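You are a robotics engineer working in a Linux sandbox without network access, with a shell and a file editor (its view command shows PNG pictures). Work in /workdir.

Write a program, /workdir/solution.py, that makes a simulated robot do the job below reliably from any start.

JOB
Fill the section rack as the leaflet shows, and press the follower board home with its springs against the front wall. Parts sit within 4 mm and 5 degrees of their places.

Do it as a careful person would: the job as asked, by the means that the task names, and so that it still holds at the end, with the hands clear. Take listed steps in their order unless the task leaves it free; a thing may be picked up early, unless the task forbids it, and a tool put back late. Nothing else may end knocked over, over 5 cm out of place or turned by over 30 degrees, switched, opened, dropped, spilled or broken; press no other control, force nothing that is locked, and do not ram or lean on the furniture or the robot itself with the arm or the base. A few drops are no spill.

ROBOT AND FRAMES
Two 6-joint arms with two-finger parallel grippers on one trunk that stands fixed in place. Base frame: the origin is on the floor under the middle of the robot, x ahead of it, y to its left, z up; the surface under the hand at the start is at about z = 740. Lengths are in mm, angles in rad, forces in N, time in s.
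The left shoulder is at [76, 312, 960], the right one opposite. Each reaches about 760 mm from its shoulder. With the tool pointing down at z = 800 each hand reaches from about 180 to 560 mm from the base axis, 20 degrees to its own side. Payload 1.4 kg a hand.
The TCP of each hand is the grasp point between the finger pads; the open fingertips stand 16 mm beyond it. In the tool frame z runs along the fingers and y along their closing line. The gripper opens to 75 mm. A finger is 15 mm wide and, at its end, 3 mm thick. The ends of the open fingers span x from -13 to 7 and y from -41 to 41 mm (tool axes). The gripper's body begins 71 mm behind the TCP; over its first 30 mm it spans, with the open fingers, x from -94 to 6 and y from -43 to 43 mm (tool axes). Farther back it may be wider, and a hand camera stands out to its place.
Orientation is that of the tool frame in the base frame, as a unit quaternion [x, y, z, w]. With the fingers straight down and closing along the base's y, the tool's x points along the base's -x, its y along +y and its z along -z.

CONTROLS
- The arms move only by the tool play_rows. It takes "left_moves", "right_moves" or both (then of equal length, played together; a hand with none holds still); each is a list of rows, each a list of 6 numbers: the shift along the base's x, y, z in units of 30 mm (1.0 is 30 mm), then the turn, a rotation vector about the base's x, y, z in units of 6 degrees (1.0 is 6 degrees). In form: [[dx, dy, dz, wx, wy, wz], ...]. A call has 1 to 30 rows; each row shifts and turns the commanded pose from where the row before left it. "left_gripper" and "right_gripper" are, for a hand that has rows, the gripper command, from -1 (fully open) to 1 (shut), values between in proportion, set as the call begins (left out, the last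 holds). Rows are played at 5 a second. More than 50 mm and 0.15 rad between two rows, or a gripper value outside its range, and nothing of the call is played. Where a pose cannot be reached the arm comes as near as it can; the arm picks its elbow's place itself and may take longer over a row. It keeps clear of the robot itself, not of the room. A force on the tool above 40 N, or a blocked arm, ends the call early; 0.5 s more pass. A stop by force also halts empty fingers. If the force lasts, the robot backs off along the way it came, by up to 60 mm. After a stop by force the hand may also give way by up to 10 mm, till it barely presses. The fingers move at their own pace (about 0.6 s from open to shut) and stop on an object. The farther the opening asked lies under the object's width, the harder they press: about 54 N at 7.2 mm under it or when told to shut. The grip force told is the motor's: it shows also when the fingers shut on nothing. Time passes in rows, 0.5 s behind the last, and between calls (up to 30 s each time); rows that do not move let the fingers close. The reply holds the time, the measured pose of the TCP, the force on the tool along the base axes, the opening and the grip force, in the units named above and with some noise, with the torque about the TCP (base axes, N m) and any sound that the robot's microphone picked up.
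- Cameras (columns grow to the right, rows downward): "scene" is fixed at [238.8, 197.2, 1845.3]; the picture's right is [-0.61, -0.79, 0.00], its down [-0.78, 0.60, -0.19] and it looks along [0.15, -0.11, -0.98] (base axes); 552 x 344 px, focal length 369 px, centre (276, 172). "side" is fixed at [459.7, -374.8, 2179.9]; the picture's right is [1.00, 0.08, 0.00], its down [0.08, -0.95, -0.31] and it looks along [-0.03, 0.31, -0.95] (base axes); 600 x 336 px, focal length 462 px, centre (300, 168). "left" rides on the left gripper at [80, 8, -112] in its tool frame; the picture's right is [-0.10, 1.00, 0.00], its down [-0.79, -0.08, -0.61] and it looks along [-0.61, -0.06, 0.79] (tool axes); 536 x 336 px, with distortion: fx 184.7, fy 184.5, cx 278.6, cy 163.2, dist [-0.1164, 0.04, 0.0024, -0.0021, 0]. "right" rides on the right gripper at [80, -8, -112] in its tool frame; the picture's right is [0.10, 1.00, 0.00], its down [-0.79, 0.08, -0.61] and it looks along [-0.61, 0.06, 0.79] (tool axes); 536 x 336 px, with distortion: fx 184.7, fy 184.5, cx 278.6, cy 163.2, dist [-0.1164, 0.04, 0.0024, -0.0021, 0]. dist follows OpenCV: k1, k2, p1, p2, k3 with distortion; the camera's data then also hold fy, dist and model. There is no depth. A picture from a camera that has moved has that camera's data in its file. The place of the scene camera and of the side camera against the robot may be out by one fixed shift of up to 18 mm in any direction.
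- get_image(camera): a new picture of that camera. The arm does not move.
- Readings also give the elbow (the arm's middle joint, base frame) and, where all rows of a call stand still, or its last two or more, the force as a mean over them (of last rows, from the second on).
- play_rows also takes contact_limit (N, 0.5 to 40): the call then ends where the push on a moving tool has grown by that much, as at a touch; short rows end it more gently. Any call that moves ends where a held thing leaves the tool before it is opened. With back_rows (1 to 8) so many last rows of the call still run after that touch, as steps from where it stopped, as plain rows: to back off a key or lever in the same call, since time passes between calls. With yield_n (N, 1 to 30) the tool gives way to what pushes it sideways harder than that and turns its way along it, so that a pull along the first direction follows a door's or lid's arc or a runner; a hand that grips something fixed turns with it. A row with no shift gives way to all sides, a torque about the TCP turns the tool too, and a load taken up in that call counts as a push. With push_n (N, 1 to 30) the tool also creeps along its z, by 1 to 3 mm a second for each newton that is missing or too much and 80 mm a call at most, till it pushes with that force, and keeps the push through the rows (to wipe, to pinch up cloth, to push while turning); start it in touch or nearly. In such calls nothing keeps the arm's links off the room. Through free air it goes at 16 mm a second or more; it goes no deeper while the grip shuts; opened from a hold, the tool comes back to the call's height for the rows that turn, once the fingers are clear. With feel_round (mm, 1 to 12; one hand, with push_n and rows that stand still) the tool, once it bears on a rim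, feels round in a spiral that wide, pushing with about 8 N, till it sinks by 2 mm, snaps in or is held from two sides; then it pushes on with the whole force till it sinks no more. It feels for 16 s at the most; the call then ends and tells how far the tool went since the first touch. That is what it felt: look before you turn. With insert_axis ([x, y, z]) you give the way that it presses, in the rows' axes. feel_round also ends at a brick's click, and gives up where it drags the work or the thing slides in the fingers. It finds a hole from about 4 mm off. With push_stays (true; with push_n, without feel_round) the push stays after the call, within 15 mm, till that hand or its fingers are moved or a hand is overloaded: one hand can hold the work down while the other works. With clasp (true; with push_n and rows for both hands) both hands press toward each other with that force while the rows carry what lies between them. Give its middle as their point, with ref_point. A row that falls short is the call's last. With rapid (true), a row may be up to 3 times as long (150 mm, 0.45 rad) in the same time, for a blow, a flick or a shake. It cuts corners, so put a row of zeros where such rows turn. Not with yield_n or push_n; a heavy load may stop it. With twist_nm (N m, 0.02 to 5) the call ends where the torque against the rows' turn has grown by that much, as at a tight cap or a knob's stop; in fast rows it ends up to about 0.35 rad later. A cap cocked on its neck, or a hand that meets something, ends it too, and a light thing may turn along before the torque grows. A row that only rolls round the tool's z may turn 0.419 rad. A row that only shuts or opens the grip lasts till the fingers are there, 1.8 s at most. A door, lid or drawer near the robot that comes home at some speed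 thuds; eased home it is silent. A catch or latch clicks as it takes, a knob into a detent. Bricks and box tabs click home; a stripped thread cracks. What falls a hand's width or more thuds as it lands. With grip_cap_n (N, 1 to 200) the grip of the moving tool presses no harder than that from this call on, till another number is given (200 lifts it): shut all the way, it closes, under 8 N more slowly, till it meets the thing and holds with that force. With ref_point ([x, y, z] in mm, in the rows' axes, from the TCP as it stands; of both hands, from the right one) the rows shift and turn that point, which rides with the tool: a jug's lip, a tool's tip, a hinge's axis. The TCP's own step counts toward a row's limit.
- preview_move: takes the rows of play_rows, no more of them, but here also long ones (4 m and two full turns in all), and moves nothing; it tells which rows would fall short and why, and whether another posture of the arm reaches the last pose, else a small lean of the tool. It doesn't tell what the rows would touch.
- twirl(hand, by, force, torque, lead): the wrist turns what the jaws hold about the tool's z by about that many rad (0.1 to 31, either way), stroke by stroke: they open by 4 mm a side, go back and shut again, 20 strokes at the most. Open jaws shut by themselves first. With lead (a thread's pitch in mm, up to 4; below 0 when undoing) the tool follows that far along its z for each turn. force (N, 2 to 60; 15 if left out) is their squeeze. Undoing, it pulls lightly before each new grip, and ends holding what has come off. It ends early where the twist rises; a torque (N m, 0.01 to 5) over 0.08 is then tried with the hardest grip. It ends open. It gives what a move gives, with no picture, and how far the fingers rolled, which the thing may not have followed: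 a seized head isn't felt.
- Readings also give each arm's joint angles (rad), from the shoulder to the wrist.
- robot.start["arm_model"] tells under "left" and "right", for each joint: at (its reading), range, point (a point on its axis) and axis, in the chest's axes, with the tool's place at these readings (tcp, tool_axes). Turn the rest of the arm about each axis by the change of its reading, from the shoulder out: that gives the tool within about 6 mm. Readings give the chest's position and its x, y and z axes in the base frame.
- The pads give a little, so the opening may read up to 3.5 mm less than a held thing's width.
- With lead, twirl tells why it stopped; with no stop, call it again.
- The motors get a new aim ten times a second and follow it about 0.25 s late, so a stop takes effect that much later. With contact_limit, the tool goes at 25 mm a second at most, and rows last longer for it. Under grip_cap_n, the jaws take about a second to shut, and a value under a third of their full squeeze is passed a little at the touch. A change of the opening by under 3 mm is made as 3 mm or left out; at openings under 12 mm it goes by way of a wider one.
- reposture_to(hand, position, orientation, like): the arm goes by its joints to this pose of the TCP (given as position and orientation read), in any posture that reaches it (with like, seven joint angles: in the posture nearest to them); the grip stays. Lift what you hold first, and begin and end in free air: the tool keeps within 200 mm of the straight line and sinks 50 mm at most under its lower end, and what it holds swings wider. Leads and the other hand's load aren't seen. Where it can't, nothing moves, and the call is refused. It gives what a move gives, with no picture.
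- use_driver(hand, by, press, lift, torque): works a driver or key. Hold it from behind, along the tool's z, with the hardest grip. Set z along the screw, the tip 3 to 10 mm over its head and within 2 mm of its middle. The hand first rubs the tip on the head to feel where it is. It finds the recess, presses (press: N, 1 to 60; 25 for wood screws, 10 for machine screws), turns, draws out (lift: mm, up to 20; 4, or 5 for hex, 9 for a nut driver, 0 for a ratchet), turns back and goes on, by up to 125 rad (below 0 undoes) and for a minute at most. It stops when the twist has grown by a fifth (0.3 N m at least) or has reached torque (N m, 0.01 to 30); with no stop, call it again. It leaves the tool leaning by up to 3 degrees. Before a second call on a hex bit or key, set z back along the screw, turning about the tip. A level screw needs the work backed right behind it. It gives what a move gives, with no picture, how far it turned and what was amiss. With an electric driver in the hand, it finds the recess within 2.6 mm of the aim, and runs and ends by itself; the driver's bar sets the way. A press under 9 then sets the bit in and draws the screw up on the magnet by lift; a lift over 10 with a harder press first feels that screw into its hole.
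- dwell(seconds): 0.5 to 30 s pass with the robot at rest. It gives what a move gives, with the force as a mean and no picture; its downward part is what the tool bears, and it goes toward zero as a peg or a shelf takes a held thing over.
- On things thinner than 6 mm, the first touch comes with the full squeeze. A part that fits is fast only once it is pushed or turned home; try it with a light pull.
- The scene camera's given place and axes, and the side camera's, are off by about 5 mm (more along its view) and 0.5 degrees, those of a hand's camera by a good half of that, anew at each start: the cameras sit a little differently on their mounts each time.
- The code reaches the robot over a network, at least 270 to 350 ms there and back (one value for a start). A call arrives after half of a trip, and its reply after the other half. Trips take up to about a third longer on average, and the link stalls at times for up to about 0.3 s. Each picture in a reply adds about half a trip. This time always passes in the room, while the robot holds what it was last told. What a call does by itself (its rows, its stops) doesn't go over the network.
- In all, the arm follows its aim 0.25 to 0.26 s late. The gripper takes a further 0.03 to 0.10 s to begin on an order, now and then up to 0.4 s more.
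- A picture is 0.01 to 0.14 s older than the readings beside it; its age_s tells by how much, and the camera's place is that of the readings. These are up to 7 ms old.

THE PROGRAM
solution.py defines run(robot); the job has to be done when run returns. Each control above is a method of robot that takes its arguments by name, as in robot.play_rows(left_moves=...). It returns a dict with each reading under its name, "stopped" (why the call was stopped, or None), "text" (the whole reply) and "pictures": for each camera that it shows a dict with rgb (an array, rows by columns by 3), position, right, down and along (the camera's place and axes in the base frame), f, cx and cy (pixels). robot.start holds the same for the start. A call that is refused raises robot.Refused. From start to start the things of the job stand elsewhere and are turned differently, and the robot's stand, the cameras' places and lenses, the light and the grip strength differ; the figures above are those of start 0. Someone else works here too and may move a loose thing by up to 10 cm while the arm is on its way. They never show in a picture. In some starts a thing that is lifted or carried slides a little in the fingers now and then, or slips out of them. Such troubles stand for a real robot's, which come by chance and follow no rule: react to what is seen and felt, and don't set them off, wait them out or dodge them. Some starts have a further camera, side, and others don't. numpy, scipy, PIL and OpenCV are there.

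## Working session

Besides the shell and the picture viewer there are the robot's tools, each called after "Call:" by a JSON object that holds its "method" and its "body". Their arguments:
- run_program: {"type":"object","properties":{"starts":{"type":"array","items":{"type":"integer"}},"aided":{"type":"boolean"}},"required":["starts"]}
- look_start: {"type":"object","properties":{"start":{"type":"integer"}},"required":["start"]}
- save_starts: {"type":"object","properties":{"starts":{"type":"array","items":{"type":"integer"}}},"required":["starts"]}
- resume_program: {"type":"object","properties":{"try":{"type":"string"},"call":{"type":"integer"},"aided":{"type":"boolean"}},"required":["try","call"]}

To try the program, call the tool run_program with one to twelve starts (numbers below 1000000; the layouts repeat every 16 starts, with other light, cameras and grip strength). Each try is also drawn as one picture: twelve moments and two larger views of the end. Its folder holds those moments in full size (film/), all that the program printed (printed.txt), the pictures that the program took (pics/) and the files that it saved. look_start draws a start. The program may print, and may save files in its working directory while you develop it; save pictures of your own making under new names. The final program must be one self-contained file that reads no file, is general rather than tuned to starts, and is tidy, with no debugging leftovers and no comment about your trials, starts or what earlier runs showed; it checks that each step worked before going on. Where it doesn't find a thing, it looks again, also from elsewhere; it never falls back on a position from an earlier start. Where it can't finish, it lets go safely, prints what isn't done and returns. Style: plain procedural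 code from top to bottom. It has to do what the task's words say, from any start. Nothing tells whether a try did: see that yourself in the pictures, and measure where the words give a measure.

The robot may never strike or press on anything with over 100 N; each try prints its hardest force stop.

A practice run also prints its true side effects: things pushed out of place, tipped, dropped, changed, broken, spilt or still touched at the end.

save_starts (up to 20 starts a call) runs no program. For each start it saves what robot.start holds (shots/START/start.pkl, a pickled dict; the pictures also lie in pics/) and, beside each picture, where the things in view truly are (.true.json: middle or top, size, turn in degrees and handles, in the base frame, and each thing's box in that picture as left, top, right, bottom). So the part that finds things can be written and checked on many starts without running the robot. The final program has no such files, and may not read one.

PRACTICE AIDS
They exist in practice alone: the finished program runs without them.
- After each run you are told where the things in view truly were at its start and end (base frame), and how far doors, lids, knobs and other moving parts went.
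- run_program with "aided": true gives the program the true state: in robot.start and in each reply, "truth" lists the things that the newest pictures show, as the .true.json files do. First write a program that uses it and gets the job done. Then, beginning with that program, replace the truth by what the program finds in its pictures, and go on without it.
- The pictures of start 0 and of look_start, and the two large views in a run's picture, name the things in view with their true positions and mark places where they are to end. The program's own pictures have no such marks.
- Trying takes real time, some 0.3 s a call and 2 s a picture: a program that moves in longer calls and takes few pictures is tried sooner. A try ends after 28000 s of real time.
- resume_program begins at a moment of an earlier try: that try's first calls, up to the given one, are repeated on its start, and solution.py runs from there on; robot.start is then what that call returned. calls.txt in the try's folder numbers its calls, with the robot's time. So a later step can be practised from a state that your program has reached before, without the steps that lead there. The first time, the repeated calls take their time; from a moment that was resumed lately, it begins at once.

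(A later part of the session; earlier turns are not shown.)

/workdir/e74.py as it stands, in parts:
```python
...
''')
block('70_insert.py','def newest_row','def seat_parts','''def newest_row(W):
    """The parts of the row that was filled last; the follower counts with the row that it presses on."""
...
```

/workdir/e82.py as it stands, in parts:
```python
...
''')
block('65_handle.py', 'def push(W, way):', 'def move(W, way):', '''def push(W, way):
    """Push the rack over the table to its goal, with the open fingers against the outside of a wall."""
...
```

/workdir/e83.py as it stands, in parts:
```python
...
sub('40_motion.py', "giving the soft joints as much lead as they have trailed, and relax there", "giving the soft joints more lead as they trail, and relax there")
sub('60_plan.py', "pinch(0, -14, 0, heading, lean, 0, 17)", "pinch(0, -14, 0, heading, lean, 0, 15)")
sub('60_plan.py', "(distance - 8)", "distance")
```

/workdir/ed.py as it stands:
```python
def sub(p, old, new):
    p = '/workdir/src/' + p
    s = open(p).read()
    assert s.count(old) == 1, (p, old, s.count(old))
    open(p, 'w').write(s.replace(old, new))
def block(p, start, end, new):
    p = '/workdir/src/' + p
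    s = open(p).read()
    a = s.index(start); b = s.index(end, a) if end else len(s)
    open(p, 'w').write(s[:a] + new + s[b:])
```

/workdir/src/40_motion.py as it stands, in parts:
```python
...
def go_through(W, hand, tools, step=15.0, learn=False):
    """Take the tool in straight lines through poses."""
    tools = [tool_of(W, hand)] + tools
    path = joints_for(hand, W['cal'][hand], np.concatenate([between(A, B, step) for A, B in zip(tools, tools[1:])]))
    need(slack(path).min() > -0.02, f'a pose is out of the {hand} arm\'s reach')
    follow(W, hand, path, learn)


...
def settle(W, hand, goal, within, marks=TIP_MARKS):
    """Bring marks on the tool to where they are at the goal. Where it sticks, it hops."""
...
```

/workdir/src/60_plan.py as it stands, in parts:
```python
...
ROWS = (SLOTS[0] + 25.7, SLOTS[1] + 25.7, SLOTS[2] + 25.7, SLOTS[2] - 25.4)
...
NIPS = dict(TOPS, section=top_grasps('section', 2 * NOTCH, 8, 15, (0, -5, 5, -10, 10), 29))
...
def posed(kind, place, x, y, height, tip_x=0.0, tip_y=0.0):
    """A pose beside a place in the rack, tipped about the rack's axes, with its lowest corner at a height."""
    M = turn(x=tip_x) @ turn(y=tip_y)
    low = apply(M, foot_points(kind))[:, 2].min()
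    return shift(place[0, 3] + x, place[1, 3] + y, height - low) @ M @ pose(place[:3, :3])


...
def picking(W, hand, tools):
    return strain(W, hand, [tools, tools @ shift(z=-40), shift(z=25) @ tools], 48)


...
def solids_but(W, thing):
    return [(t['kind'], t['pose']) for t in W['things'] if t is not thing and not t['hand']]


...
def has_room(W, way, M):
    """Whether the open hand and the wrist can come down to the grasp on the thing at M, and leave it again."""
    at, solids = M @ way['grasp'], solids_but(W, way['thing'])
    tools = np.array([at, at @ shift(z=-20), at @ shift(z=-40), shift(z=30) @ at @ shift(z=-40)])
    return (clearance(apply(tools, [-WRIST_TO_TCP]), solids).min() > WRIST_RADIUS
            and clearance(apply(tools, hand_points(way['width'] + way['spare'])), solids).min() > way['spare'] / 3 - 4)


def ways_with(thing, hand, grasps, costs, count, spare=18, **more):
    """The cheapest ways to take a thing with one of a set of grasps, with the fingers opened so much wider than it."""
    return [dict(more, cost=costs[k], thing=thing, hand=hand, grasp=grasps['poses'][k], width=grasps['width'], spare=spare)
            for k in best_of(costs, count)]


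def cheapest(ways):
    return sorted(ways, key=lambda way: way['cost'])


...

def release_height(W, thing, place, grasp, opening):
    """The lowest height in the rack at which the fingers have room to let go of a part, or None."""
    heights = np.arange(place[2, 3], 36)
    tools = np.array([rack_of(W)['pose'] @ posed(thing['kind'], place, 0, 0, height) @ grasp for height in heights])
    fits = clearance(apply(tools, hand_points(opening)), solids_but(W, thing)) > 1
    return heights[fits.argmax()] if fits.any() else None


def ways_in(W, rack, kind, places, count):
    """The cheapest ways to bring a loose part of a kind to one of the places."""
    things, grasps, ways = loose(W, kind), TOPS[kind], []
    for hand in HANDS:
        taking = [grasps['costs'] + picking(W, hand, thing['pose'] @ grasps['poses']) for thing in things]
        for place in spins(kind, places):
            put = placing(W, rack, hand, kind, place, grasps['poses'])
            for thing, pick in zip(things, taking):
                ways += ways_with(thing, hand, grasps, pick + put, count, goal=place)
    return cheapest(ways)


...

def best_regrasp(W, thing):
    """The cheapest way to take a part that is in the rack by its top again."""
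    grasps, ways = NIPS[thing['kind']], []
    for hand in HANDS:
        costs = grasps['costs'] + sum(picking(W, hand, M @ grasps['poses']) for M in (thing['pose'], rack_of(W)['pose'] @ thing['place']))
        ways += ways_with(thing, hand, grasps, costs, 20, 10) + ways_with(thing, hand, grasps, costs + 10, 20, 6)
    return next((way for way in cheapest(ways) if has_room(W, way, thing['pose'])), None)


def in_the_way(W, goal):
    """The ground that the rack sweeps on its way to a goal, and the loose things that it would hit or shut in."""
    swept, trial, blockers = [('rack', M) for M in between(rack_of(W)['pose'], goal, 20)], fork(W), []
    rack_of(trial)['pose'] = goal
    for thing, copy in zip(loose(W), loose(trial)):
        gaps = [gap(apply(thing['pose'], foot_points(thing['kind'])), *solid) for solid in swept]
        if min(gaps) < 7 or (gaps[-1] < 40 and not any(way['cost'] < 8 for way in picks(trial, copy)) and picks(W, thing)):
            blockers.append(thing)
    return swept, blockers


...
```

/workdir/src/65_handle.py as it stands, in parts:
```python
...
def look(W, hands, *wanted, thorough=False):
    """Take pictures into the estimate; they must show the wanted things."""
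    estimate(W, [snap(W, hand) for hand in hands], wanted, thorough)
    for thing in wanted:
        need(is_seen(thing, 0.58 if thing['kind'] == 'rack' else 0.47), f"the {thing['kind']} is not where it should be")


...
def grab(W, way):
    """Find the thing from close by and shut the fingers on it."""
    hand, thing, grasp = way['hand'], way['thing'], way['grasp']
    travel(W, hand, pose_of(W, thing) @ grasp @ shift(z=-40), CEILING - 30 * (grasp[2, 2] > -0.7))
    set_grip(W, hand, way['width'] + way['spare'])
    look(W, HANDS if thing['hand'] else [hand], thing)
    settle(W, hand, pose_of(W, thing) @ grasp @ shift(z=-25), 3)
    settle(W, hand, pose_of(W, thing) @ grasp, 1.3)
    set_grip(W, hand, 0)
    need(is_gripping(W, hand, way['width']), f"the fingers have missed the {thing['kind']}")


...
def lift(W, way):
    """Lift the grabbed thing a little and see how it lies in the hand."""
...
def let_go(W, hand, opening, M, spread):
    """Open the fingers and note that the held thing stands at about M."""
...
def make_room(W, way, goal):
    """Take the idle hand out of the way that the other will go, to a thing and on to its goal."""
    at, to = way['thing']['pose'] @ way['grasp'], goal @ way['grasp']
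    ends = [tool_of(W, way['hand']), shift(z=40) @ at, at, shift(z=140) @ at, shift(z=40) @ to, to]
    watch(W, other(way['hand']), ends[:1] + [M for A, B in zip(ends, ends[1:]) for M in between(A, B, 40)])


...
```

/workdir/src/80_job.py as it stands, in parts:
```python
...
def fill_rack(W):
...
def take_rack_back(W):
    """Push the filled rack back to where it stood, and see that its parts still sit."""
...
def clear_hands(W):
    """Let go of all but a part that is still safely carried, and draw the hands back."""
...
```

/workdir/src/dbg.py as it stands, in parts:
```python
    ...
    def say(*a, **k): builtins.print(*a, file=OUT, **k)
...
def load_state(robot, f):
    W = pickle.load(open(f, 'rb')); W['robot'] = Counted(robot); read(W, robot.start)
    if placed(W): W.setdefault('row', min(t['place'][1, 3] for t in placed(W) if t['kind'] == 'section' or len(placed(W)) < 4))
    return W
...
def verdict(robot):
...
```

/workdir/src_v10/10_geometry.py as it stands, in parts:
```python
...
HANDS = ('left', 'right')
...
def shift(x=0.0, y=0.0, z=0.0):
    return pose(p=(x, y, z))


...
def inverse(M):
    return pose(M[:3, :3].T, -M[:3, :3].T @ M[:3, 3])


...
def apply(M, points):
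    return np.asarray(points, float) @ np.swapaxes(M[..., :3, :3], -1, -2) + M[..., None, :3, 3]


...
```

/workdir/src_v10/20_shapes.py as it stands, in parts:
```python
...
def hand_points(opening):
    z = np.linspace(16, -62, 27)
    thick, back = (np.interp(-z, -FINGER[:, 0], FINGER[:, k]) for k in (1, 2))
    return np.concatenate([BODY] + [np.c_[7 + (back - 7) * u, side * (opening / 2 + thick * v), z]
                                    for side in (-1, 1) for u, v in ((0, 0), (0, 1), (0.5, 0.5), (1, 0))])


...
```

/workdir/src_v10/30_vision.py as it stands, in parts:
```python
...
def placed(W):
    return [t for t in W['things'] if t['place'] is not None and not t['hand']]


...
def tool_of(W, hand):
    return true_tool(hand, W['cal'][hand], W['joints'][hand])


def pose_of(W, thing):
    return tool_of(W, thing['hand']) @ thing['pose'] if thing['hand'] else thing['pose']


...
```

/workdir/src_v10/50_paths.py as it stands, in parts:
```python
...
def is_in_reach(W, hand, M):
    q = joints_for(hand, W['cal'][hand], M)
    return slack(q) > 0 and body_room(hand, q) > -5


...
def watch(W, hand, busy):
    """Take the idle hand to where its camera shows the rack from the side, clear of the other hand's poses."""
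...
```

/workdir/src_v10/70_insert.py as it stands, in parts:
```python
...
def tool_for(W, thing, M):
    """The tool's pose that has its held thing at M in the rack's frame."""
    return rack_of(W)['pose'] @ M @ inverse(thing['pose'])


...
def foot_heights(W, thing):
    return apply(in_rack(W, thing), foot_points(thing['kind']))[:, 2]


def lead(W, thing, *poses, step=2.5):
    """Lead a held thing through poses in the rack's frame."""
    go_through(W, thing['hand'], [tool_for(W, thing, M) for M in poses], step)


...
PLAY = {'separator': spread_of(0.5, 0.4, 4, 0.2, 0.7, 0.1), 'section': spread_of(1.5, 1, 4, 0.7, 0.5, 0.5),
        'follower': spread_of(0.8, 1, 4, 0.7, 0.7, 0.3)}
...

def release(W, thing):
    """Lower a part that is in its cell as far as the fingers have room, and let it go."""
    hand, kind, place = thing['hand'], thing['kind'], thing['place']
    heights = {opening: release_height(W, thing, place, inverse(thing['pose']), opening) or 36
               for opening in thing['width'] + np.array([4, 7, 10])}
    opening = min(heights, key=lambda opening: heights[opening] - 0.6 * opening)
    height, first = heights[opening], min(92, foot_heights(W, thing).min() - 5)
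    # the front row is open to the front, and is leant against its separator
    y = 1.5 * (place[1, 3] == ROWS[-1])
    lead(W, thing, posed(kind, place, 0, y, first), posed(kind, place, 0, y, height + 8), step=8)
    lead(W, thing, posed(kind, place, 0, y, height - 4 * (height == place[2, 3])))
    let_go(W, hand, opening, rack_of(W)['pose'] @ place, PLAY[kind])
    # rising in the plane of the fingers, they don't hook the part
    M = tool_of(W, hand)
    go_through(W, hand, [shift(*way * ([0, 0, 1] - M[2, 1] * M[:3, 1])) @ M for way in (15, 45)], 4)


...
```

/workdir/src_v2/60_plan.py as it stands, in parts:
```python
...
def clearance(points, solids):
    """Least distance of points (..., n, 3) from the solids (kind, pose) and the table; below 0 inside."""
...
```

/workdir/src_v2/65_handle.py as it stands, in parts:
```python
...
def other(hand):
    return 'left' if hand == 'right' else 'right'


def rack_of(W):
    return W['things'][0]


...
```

View /workdir/runs/058_start187/film.png

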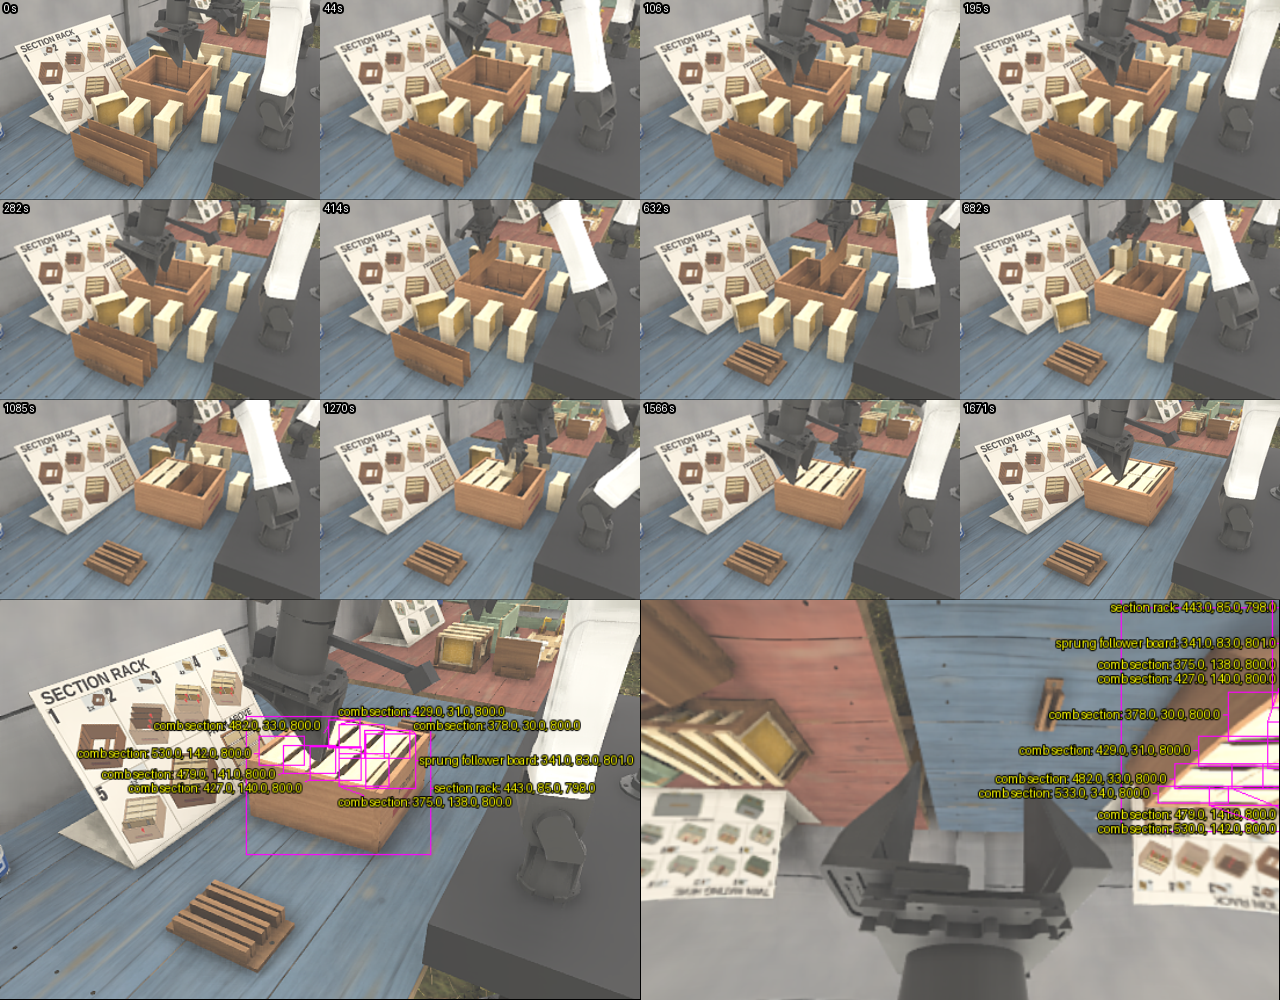

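```bash
cd /workdir; cp -r src src_v11; cat > e84.py <<'EOF'
from ed import sub, block
block('60_plan.py', 'def release_height(', 'def ways_in(', '''def release_height(W, thing, place, grasp, opening, tip=0):
    """The lowest height in the rack at which the fingers have room to let go of a part, or None."""
    heights = np.arange(place[2, 3], 36)
    tools = np.array([rack_of(W)['pose'] @ posed(thing['kind'], place, 0, 0, height, tip) @ grasp for height in heights])
    fits = clearance(apply(tools, hand_points(opening)), solids_but(W, thing)) > 1
    return heights[fits.argmax()] if fits.any() else None


''')
block('60_plan.py', 'def best_regrasp(', 'def in_the_way(', '''def best_regrasp(W, thing):
    """The cheapest way to take a part that is in the rack by its top again. Little play for the fingertips counts against it."""
    grasps, ways = NIPS[thing['kind']], []
    for hand, spare in product(HANDS, (3.5, 6, 10)):
        costs = grasps['costs'] + sum(picking(W, hand, M @ grasps['poses'])
                                      for M in (thing['pose'], rack_of(W)['pose'] @ thing['place']))
        points = hand_points(grasps['width'] + spare)
        tips = apply(thing['pose'] @ grasps['poses'], points[points[:, 2] > 10])
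        play = np.clip(clearance(tips, solids_but(W, thing)), 0.1, spare / 2)
        ways += ways_with(thing, hand, grasps, costs + 10 / play + W['random'].uniform(0, 1, len(costs)), 20, spare)
    return next((way for way in cheapest(ways) if has_room(W, way, thing['pose'])), None)


''')
sub('65_handle.py', """    settle(W, hand, pose_of(W, thing) @ grasp @ shift(z=-25), 3)
    settle(W, hand, pose_of(W, thing) @ grasp, 1.3)
""", """    at = pose_of(W, thing) @ grasp
    settle(W, hand, at @ shift(z=-25), 3)
    if way['spare'] < 10:
        settle(W, hand, at @ shift(z=-14), 0.9)
        go_through(W, hand, [at], 2)
    settle(W, hand, at, 1.3)
""")
block('70_insert.py', 'def release(', "    let_go(W, hand, opening, rack_of(W)['pose'] @ place", '''def release(W, thing):
    """Lower a part that is in its cell as far as the fingers have room, and let it go.

    The front row is open to the front, and might bounce away. Its foot is set against the separator, and it leans forward
    where that lets the fingers take it further down."""
    hand, kind, place = thing['hand'], thing['kind'], thing['place']
    front = place[1, 3] == ROWS[-1]
    tips = [0] + [tip for tip in (3, 6) if front and is_in_reach(W, hand, tool_for(W, thing, posed(kind, place, 0, 0, 0, tip)))]
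    heights = {(opening, tip): release_height(W, thing, place, inverse(thing['pose']), opening, tip) or 36
               for opening, tip in product(thing['width'] + np.array([4, 7, 10]), tips)}
    opening, tip = min(heights, key=lambda choice: heights[choice] - 0.6 * choice[0] + 0.5 * choice[1])
    height, first, y = heights[opening, tip], min(92, foot_heights(W, thing).min() - 5), 1.5 * front
    lead(W, thing, posed(kind, place, 0, y, first), posed(kind, place, 0, y, height + 8, tip), step=8)
    lead(W, thing, posed(kind, place, 0, y, height - 4 * (height == place[2, 3]), tip))
''')
EOF
python3 e84.py; cat > ex/r11.py <<'EOF'

def run(robot):
    W = load_state(robot, '/workdir/runs/058_start196/s17.pkl')
    part = [t for t in placed(W) if t['place'][1, 3] == ROWS[-1]][0]
    place = part['place']
    for hand in HANDS: watch(W, hand, [tool_of(W, other(hand))])
    for k in range(8):
        try:
            look(W, HANDS, rack_of(W), part)
            way = best_regrasp(W, part); say('spare', way['spare'])
            make_room(W, way, part['pose'])
            grab(W, way)
            lift(W, way)
            # back to the front wall for the next round
            lead(W, part, posed('section', place, 0, -22, 25), posed('section', place, 0, -25, 12), posed('section', place, 0, -25, 9))
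            let_go(W, way['hand'], 42.5, rack_of(W)['pose'] @ shift(y=-23) @ place, PLAY['section'])
            go_through(W, way['hand'], [shift(z=45) @ tool_of(W, way['hand'])], 4)
        except Trouble as t:
            say('FAILED', t); clear_hands(W)
            for hand in HANDS: watch(W, hand, [tool_of(W, other(hand))])
    fill_rack(W)
    take_rack_back(W)
    clear_hands(W)
    verdict(robot)
EOF
./build.sh ex/r11.py && echo built
```

```text
built
```

Call:
{"method": "resume_program", "body": {"try": "058_start196", "call": 680, "aided": true}}

```text
start 196: the program ran to its end; ended at 2683 s after 462 calls; force stops 1, the hardest at 40 N; side effects: none; picture: runs/060_start196/film.png
truly, at the start (base frame, mm): section rack middle [440.0, 129.0, 798.0], turned -89.0 degrees; separator middle [425.0, 539.0, 792.0], turned 0.0 degrees; separator middle [425.0, 506.0, 792.0], turned 0.0 degrees; separator middle [425.0, 471.0, 792.0], turned 0.0 degrees; comb section middle [542.0, 344.0, 794.0], turned 153.0 degrees; comb section middle [539.0, -92.0, 794.0], turned -103.0 degrees; comb section middle [429.0, 326.0, 794.0], turned -104.0 degrees; comb section middle [448.0, -79.0, 794.0], turned -90.0 degrees; comb section middle [346.0, 341.0, 794.0], turned -82.0 degrees; comb section middle [349.0, -112.0, 794.0], turned 108.0 degrees; comb section middle [240.0, 387.0, 794.0], turned -97.0 degrees; comb section middle [240.0, -99.0, 794.0], turned -120.0 degrees; sprung follower board middle [425.0, -204.0, 802.0], turned -180.0 degrees; leaflet middle [735.0, 229.0, 873.0], turned -96.0 degrees
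truly, at the end (base frame, mm): section rack middle [427.0, 129.0, 798.0], turned -89.0 degrees; separator middle [438.0, 130.0, 800.0], turned -89.0 degrees; separator middle [386.0, 129.0, 800.0], turned -89.0 degrees; separator middle [490.0, 129.0, 800.0], turned -89.0 degrees; comb section middle [466.0, 75.0, 800.0], turned 91.0 degrees; comb section middle [360.0, 182.0, 800.0], turned -89.0 degrees; comb section middle [514.0, 185.0, 800.0], turned 91.0 degrees; comb section middle [360.0, 73.0, 800.0], turned -89.0 degrees; comb section middle [517.0, 76.0, 800.0], turned 91.0 degrees; comb section middle [413.0, 74.0, 800.0], turned 91.0 degrees; comb section middle [463.0, 184.0, 800.0], turned 91.0 degrees; comb section middle [411.0, 183.0, 800.0], turned -89.0 degrees; sprung follower board middle [325.0, 127.0, 801.0], turned -89.0 degrees; divider middle [305.0, -748.0, 800.0], turned 0.0 degrees; mini frame middle [480.0, -743.0, 799.0], turned 0.0 degrees
```

```bash
cd /workdir; d=$(ls -d runs/* | tail -1); echo $d; cat $d/out.txt | cut -c1-170
```

```text
runs/060_start196
    1 run       76/85 c [ 52.7 -89.   59.7] z 5.5..5.8 rot [-0.2  0.   0.3] T [ 52.5 -88.9  60. ] tilt 0 foot 6 R 386 125 -89
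spare 3.5
-- section 2 at [302.  74.] right cost 7.1 G [ -0.4   0.8 111. ] [-179.1    4.9 -170. ] -> [0. 0.] 0 t 1672.6
    2 grab      76 c [ 52.6 -89.   59.5] z 5.3..5.6 rot [-0.2 -0.1 -0.5] T [ 52.5 -88.9  60. ] tilt 0 foot 6 R 386 125 -89
      grip 36.7
    3 lift      74 c [ 55.6 -87.2  85.5] z 30.4..32.6 rot [-1.6 -0.4 -0.7] T [ 53.5 -87.9  87. ] tilt 1 foot 32 R 386 125 -89
      let go c [ 54.7 -87.7  60.8] z 6.4..7.2 rot [ 0.4 -0.2 -0.4] open 42
    4 run       73/78 c [ 52.9 -88.   59. ] z 4.6..5.4 rot [-0.2 -0.3  0.3] T [ 52.5 -87.9  60. ] tilt 0 foot 6 R 386 125 -89
spare 3.5
-- section 2 at [302.  74.] right cost 6.0 G [ -0.7   0.  114.5] [180.   5. 180.] -> [0. 0.] 0 t 1736.8
    5 grab      77 c [ 52.7 -88.3  58.6] z 4.1..5.2 rot [-0.2 -0.5 -0.7] T [ 52.5 -87.9  60. ] tilt 0 foot 6 R 386 125 -89
      grip 37.0
    6 lift      69 c [ 54.9 -87.9  86. ] z 31.6..32.3 rot [ 0.6 -0.2 -0.6] T [ 53.5 -88.9  88. ] tilt 0 foot 34 R 386 125 -89
      let go c [ 51.7 -88.5  62.1] z 7.7..8.5 rot [ 0.3  0.3 -0.4] open 42
    7 run       76/82 c [ 50.8 -89.6  59.3] z 4.7..5.9 rot [-0.5 -0.4 -0.9] T [ 51. -89.  60.] tilt 0 foot 6 R 386 125 -90
spare 3.5
-- section 2 at [299.  76.] left cost 7.5 G [ -7.5   0.8 111.1] [  0.   0. 170.] -> [0. 0.] 0 t 1785.3
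    8 grab      82 c [ 51.  -89.1  58.9] z 4.6..5.2 rot [-0.4 -0.1  0.4] T [ 51. -89.  60.] tilt 0 foot 6 R 386 125 -90
      grip 36.7
    9 lift      90 c [ 49.5 -87.   83.5] z 28.7..30.2 rot [-1.3 -0.2  0.6] T [ 50. -88.  85.] tilt 1 foot 30 R 386 125 -90
      let go c [ 48.5 -88.   59.8] z 4.2..7.4 rot [0.9 1.3 0.5] open 42
   10 run       75/86 c [ 46.4 -87.4  59.6] z 5.1..6.0 rot [-0.3 -0.4  0.9] T [ 47. -86.  60.] tilt 0 foot 6 R 385 125 -90
spare 6
-- section 2 at [302.  78.] right cost 4.9 G [ -7.1   0.8 111. ] [ 179.1   -4.9 -170. ] -> [0. 0.] 0 t 1880.4
   11 grab      70 c [ 46.6 -87.3  59.1] z 4.5..5.7 rot [-0.4 -0.5  0.7] T [ 47. -86.  60.] tilt 0 foot 6 R 385 125 -90
      grip 36.7
   12 lift      81 c [ 49.7 -86.6  81.2] z 26.0..28.5 rot [-2.2 -0.4  0.1] T [ 49. -86.  82.] tilt 2 foot 27 R 385 125 -90
      let go c [ 54.5 -87.3  59.3] z 4.6..6.1 rot [ 1.1 -0.3 -0.1] open 42
   13 run       72/74 c [ 52.8 -85.4  58.8] z 4.4..5.1 rot [ 0.  -0.3  0.6] T [ 54. -85.  60.] tilt 0 foot 6 R 385 125 -90
spare 6
-- section 2 at [303.  73.] right cost 3.6 G [ -7.5   0.  114.5] [180.   0. 180.] -> [0. 0.] 0 t 1943.8
   14 grab      81 c [ 52.6 -85.6  58.3] z 3.8..4.7 rot [ 0.  -0.5  0.4] T [ 54. -85.  60.] tilt 0 foot 6 R 385 125 -90
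      grip 37.0
   15 lift      83 c [ 54.6 -85.2  83.1] z 28.9..29.3 rot [-0.4  0.1  0.3] T [ 54. -85.  85.] tilt 1 foot 30 R 385 125 -90
      let go c [ 56.2 -88.4  59.5] z 4.9..6.1 rot [ 0.5 -0.4 -0.2] open 42
   16 run       73/79 c [ 54.  -88.6  59.1] z 4.6..5.6 rot [-0.6 -0.3 -0.2] T [ 55. -88.  60.] tilt 0 foot 6 R 385 125 -90
spare 3.5
-- section 2 at [299.  72.] right cost 6.2 G [  0.    0.5 112.8] [-180.    0. -175.] -> [0. 0.] 0 t 1997.8
   17 grab      75 c [ 53.9 -88.6  58.6] z 4.0..5.2 rot [-0.5 -0.4 -0.3] T [ 55. -88.  60.] tilt 0 foot 6 R 385 125 -90
      grip 37.0
   18 lift      74 c [ 56.  -87.7  82.8] z 28.0..29.6 rot [-1.8 -0.  -0.7] T [ 55. -87.  84.] tilt 1 foot 30 R 385 125 -90
      let go c [ 54.7 -88.   60.1] z 5.4..6.7 rot [ 0.8 -0.3 -0.2] open 42
   19 run       72/79 c [ 53.2 -85.8  58.8] z 4.4..5.2 rot [-0.4 -0.3  0.3] T [ 54. -86.  60.] tilt 0 foot 6 R 385 125 -90
spare 6
-- section 2 at [302.  73.] left cost 3.5 G [  0.    0.  114.5] [ -0.   0. 180.] -> [0. 0.] 0 t 2057.1
   20 grab      89 c [ 53.2 -85.6  58.7] z 4.5..4.9 rot [-0.2 -0.1  0.1] T [ 54. -86.  60.] tilt 0 foot 6 R 385 125 -90
      grip 37.0
   21 lift      86 c [ 49.9 -88.4  81.6] z 27.4..27.7 rot [ 0.   0.2 -0. ] T [ 50. -89.  83.] tilt 1 foot 29 R 385 125 -90
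      let go c [ 52.6 -90.   58.8] z 4.6..5.0 rot [ 0.5 -0.  -0.3] open 42
   22 run       74/86 c [ 52.2 -87.6  59. ] z 4.8..5.3 rot [0.1 0.2 0.3] T [ 53. -88.  60.] tilt 0 foot 6 R 384 125 -90
spare 3.5
-- section 2 at [300.  74.] left cost 5.8 G [  0.7  -0.  114.5] [ -0.   5. 180.] -> [0. 0.] 0 t 2112.1
   23 grab      89 c [ 52.5 -87.8  58.8] z 4.5..5.1 rot [0.1 0.2 0.3] T [ 53. -88.  60.] tilt 0 foot 6 R 384 125 -90
TROUBLE the left hand does not come to its goal in run>grab>settle
      grip 42.9
FAILED the left hand does not come to its goal
STATE s1 t 2158.9 calls 232
   24 seat_part 76/82 c [ 51.7 -87.5  59. ] z 4.9..5.2 rot [0.1 0.2 0.5] T [ 53. -88.  60.] tilt 0 foot 6 R 384 125 -90
-- section 2 at [301.  74.] right cost 6.0 G [ -0.7   0.  114.5] [180.   5. 180.] -> [0. 0.] 0 t 2197.8
   25 grab      75 c [ 51.7 -88.1  58.9] z 4.8..5.0 rot [ 0.1  0.1 -0.7] T [ 53. -88.  60.] tilt 0 foot 6 R 384 125 -90
      grip 37.0
   26 lift      73 c [ 52.5 -85.4  80.1] z 25.0..27.2 rot [ 0.9 -0.8 -0.6] T [ 52. -87.  82.] tilt 1 foot 27 R 384 125 -90
      let go c [ 54.9 -68.3  58.4] z 3.1..5.8 rot [ 2.9 -0.2  0.1] open 49
   27 seat_part 74/79 c [ 53.4 -70.4  58.8] z 4.3..5.3 rot [-0.1 -0.5  0.9] T [ 54. -70.  60.] tilt 0 foot 6 R 384 125 -90
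-- section 2 at [318.  72.] left cost 3.5 G [ -1.4   0.  114.4] [ -0. -10. 180.] -> [0. 0.] 0 t 2262.1
   28 grab      88 c [ 54.  -70.4  58.4] z 4.1..4.8 rot [-0.1 -0.4  0.9] T [ 54. -70.  60.] tilt 0 foot 6 R 384 125 -90
      grip 37.0
   29 lift      87 c [ 52.  -70.2  84. ] z 29.8..30.2 rot [-0.1  0.2  0.7] T [ 53. -71.  86.] tilt 1 foot 31 R 384 125 -90
      let go c [ 48.2 -71.9  59.1] z 3.3..7.1 rot [ 2.   1.1 -0.2] open 49
   30 seat_part 75/85 c [ 45.4 -71.8  59.7] z 5.1..6.4 rot [ 0.4 -0.5  0.4] T [ 47. -72.  60.] tilt 0 foot 6 R 384 125 -90
-- section 2 at [316.  79.] left cost 3.1 G [ -7.5   0.  114.5] [ -0.   0. 180.] -> [0. 0.] 0 t 2313.5
   31 grab      84 c [ 46.4 -71.7  59.5] z 5.0..6.0 rot [ 0.3 -0.4  0.5] T [ 47. -72.  60.] tilt 0 foot 6 R 384 125 -90
      grip 37.0
   32 lift      87 c [ 48.6 -70.2  82.8] z 27.9..29.8 rot [ 0.8 -0.7  0.3] T [ 49. -70.  84.] tilt 1 foot 30 R 384 125 -90
      let go c [ 50.8 -68.6  58.8] z 4.1..5.6 rot [-0.6  0.5 -0.1] open 49
   33 seat_part 75/81 c [ 49.7 -68.7  59.7] z 5.4..6.0 rot [ 0.3 -0.2  0.2] T [ 50. -69.  60.] tilt 0 foot 6 R 384 125 -90
STATE s2 t 2350.8 calls 317
-- section 11 at [541. -94.] right cost 2.4 G [ -6.9   0.  105.7] [180.  35. 180.] -> [-54. -66.] 180 t 2358.4
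   34 grab      79 c [216.  156.2  54.1] z -0.1..0.3 rot [  0.2  -0.1 -13.6] T [217. 155.  54.] tilt 0 foot 0 R 384 125 -90
      grip 37.0
   35 lift      82 c [216.6 156.1  79.3] z 24.8..25.7 rot [  0.5  -0.3 -13.3] T [217. 155.  80.] tilt 1 foot 25 R 384 125 -90
   36 insert    84/60 c [-47.7 -69.7 191.1] z 132.2..142.4 rot [0.3 5.3 0.6] T [-49. -70. 193.] tilt 5 foot 134 R 384 125 -90
   37 line_up   80/58 c [-58.8 -69.4 179.2] z 120.5..130.4 rot [ 0.2  5.2 -0.3] T [-60. -69. 181.] tilt 5 foot 123 R 384 125 -90
      lined     c [-58.6 -71.3 179. ] z 120.2..130.1 rot [-0.2  5.1 -0.1] q3 62
   38 enter_rim 81/70 c [-54.9 -67.5 159.2] z 104.4..106.0 rot [ 0.4  0.7 -0.1] T [-55. -68. 161.] tilt 0 foot 106 R 384 125 -90
   39 enter_sec 83/63 c [-53.8 -65.4 141.2] z 86.7..87.6 rot [-0.4 -0.3  0.6] T [-54. -65. 143.] tilt 1 foot 87 R 384 125 -90
      let go c [-53.2 -69.5  60.8] z 4.3..9.8 rot [ 5.9 -0.3  0. ] open 49
   40 seat_part 81/57(29)/76 c [-54.1 -65.4  59. ] z 4.5..5.5 rot [-0.2 -0.4 -0.2] T [-53. -65.  60.] tilt 0 foot 6 R 384 125 -90
STATE s3 t 2447.9 calls 356
-- follower 12 at [ 427. -212.] right cost 1.0 G [  1.7  -0.  110.1] [ -0.  25. 180.] -> [  0. -98.] 0 t 2455.1
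   41 grab      81 c [335.2  42.8  62.3] z 8.0..8.5 rot [-0.  -0.2 89.9] T [329.  41.  62.] tilt 0 foot 8 R 384 125 -90
      grip 9.5
   42 lift      90 c [334.6  39.9  90.5] z 35.8..37.1 rot [-0.6 -0.1 89.8] T [329.  39.  90.] tilt 0 foot 35 R 384 125 -90
   43 insert    80/78 c [  7.2 -99.2 192.9] z 135.7..142.1 rot [-0.1  1.7 -0.1] T [   7. -105.  192.] tilt 2 foot 134 R 384 125 -90
   44 line_up   76/70 c [  -1.9 -101.   178.8] z 119.0..130.6 rot [0.1 3.1 0.2] T [  -3. -107.  179.] tilt 4 foot 118 R 384 125 -90
      lined     c [  -1.2 -100.4  179.4] z 119.9..131.0 rot [ 0.4  2.9 -0.2] q3 67
   45 enter_rim 77/77 c [   1.8 -100.8  159.1] z 104.8..105.4 rot [-0.   0.2  0. ] T [   1. -107.  159.] tilt 1 foot 104 R 384 125 -90
      let go c [  0.1 -96.8  73.1] z 18.6..19.5 rot [-0.1 -0.2  0.1] open 20
   46 seat_part 81/86/82/81 c [ -0.1 -96.7  61. ] z 6.7..7.4 rot [-0.5 -0.2 -0.2] T [  -0. -102.   61.] tilt 0 foot 7 R 384 125 -90
   47 press     81/92 c [ -0.  -96.7  61.1] z 6.9..7.4 rot [-0.5 -0.1 -0.2] T [  -0. -102.   61.] tilt 0 foot 7 R 384 125 -90
   48 seat_part 83/87/81/89 c [ -0.3 -96.8  61.6] z 7.1..8.2 rot [-0.8 -0.3 -0.2] T [  -0. -102.   61.] tilt 0 foot 7 R 384 125 -90
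-- push [388. 125.] left cost 0.0 G [   0.  -133.5  117. ] [ -90.    0. -180.] -> [446. 125.] home [445.9 129.1 740. ] [-89.5  -0.   -0. ] t 2574.5
   49 push      76 [388.4 124.9 740.4] [-90.4   0.1  -0.1] T [ 0.  0. 58.] tilt 0 foot 0 R 384 125 -90
   50 push      79 [431.  128.  740.4] [-89.3   0.1  -0.1] T [ 0.  0. 58.] tilt 0 foot 0 R 427 129 -89
   51 seat_part 77/89/84/79 c [ -0.3 -96.8  60.5] z 6.4..6.6 rot [-0.8 -0.  -0.3] T [   0.2 -103.    61. ] tilt 0 foot 7 R 427 129 -89
   52 press     75/71 c [ -0.3 -97.   60.6] z 6.5..6.7 rot [-0.7  0.  -0.2] T [   0.2 -103.    61. ] tilt 0 foot 7 R 427 129 -89
   53 seat_part 73/82/65/83 c [ -0.3 -97.6  61. ] z 6.8..7.3 rot [-0.9  0.1 -0.2] T [   0.2 -102.    61. ] tilt 0 foot 7 R 427 129 -89
STATE s4 t 2664.9 calls 454
VERDICT [2.2 0.  0. ] [1, 1, 1, 0, 1, 0, 1, 0, 1, 0, 2, 1]
```

```bash
cd /workdir && ls && wc -l src/* && cat build.sh final.sh ed.py ex/r11.py
```

```text
__pycache__
aik.py
ba1.py
ba2.py
ba3.py
ba4.py
ba5.pkl
ba5.py
build.sh
chk.py
core.py
e60.py
e61.py
e62.py
e63.py
e64.py
e65.py
e66.py
e70.py
e71.py
e72.py
e73.py
e74.py
e80.py
e81.py
e82.py
e83.py
e84.py
ed.py
ex
ex.py
final.sh
fit5.pkl
kin.py
lib0.py
mont.py
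odd
odd2
pics
plan_draw.py
retr.py
runs
shots
solution.py
solution_base052.py
src
src_old
src_v10
src_v11
src_v2
src_v3
src_v4
src_v5
src_v6
src_v7
src_v8
src_v9
start0
summ.py
t1.py
t10.py
t11.py
t12.py
t13.py
t14.py
t15.py
t16.py
t17.py
t18.py
t19.py
t2.py
t20.py
t21.py
t22.py
t3.py
t30.py
t31.py
t32.py
t33.py
t34.py
t35.py
t36.py
t37.py
t38.py
t39.py
t4.py
t40.py
t41.py
t42.py
t43.py
t44.py
t45.py
t46.py
t5.py
t50.py
t51.py
t52.py
t53.py
t54.py
t55.py
t56.py
t57.py
t58.py
t59.py
t6.py
t60.py
t61.py
t62.py
t63.py
t64.pkl
t64.py
t65.py
t66.py
t67.py
t68.py
t69.py
t7.py
t70.py
t71.py
t72.py
t73.py
t74.py
t75.py
t76.py
t77.py
t78.py
t79.py
t8.py
t80.py
t81.py
t82.py
t83.py
t84.py
t85.py
t86.py
t87.py
t9.py
t90.py
v
vis0.py
   182 src/10_geometry.py
   156 src/20_shapes.py
   323 src/30_vision.py
   305 src/35_search.py
   146 src/40_motion.py
   100 src/50_paths.py
   357 src/60_plan.py
   198 src/65_handle.py
   188 src/70_insert.py
   218 src/80_job.py
   153 src/dbg.py
  2326 total
#!/bin/bash
# dev build: sources + helpers + the given run file
cat /workdir/src/[0-8]*.py /workdir/src/dbg.py "$@" > /workdir/solution.py
python3 -m py_compile /workdir/solution.py
#!/bin/bash
cat /workdir/src/[0-8]*.py > /workdir/solution.py
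python3 -m py_compile /workdir/solution.py
def sub(p, old, new):
    p = '/workdir/src/' + p
    s = open(p).read()
    assert s.count(old) == 1, (p, old, s.count(old))
    open(p, 'w').write(s.replace(old, new))
def block(p, start, end, new):
    p = '/workdir/src/' + p
    s = open(p).read()
    a = s.index(start); b = s.index(end, a) if end else len(s)
    open(p, 'w').write(s[:a] + new + s[b:])

def run(robot):
    W = load_state(robot, '/workdir/runs/058_start196/s17.pkl')
    part = [t for t in placed(W) if t['place'][1, 3] == ROWS[-1]][0]
    place = part['place']
    for hand in HANDS: watch(W, hand, [tool_of(W, other(hand))])
    for k in range(8):
        try:
            look(W, HANDS, rack_of(W), part)
            way = best_regrasp(W, part); say('spare', way['spare'])
            make_room(W, way, part['pose'])
            grab(W, way)
            lift(W, way)
            # back to the front wall for the next round
            lead(W, part, posed('section', place, 0, -22, 25), posed('section', place, 0, -25, 12), posed('section', place, 0, -25, 9))
            let_go(W, way['hand'], 42.5, rack_of(W)['pose'] @ shift(y=-23) @ place, PLAY['section'])
            go_through(W, way['hand'], [shift(z=45) @ tool_of(W, way['hand'])], 4)
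        except Trouble as t:
            say('FAILED', t); clear_hands(W)
            for hand in HANDS: watch(W, hand, [tool_of(W, other(hand))])
    fill_rack(W)
    take_rack_back(W)
    clear_hands(W)
    verdict(robot)
```

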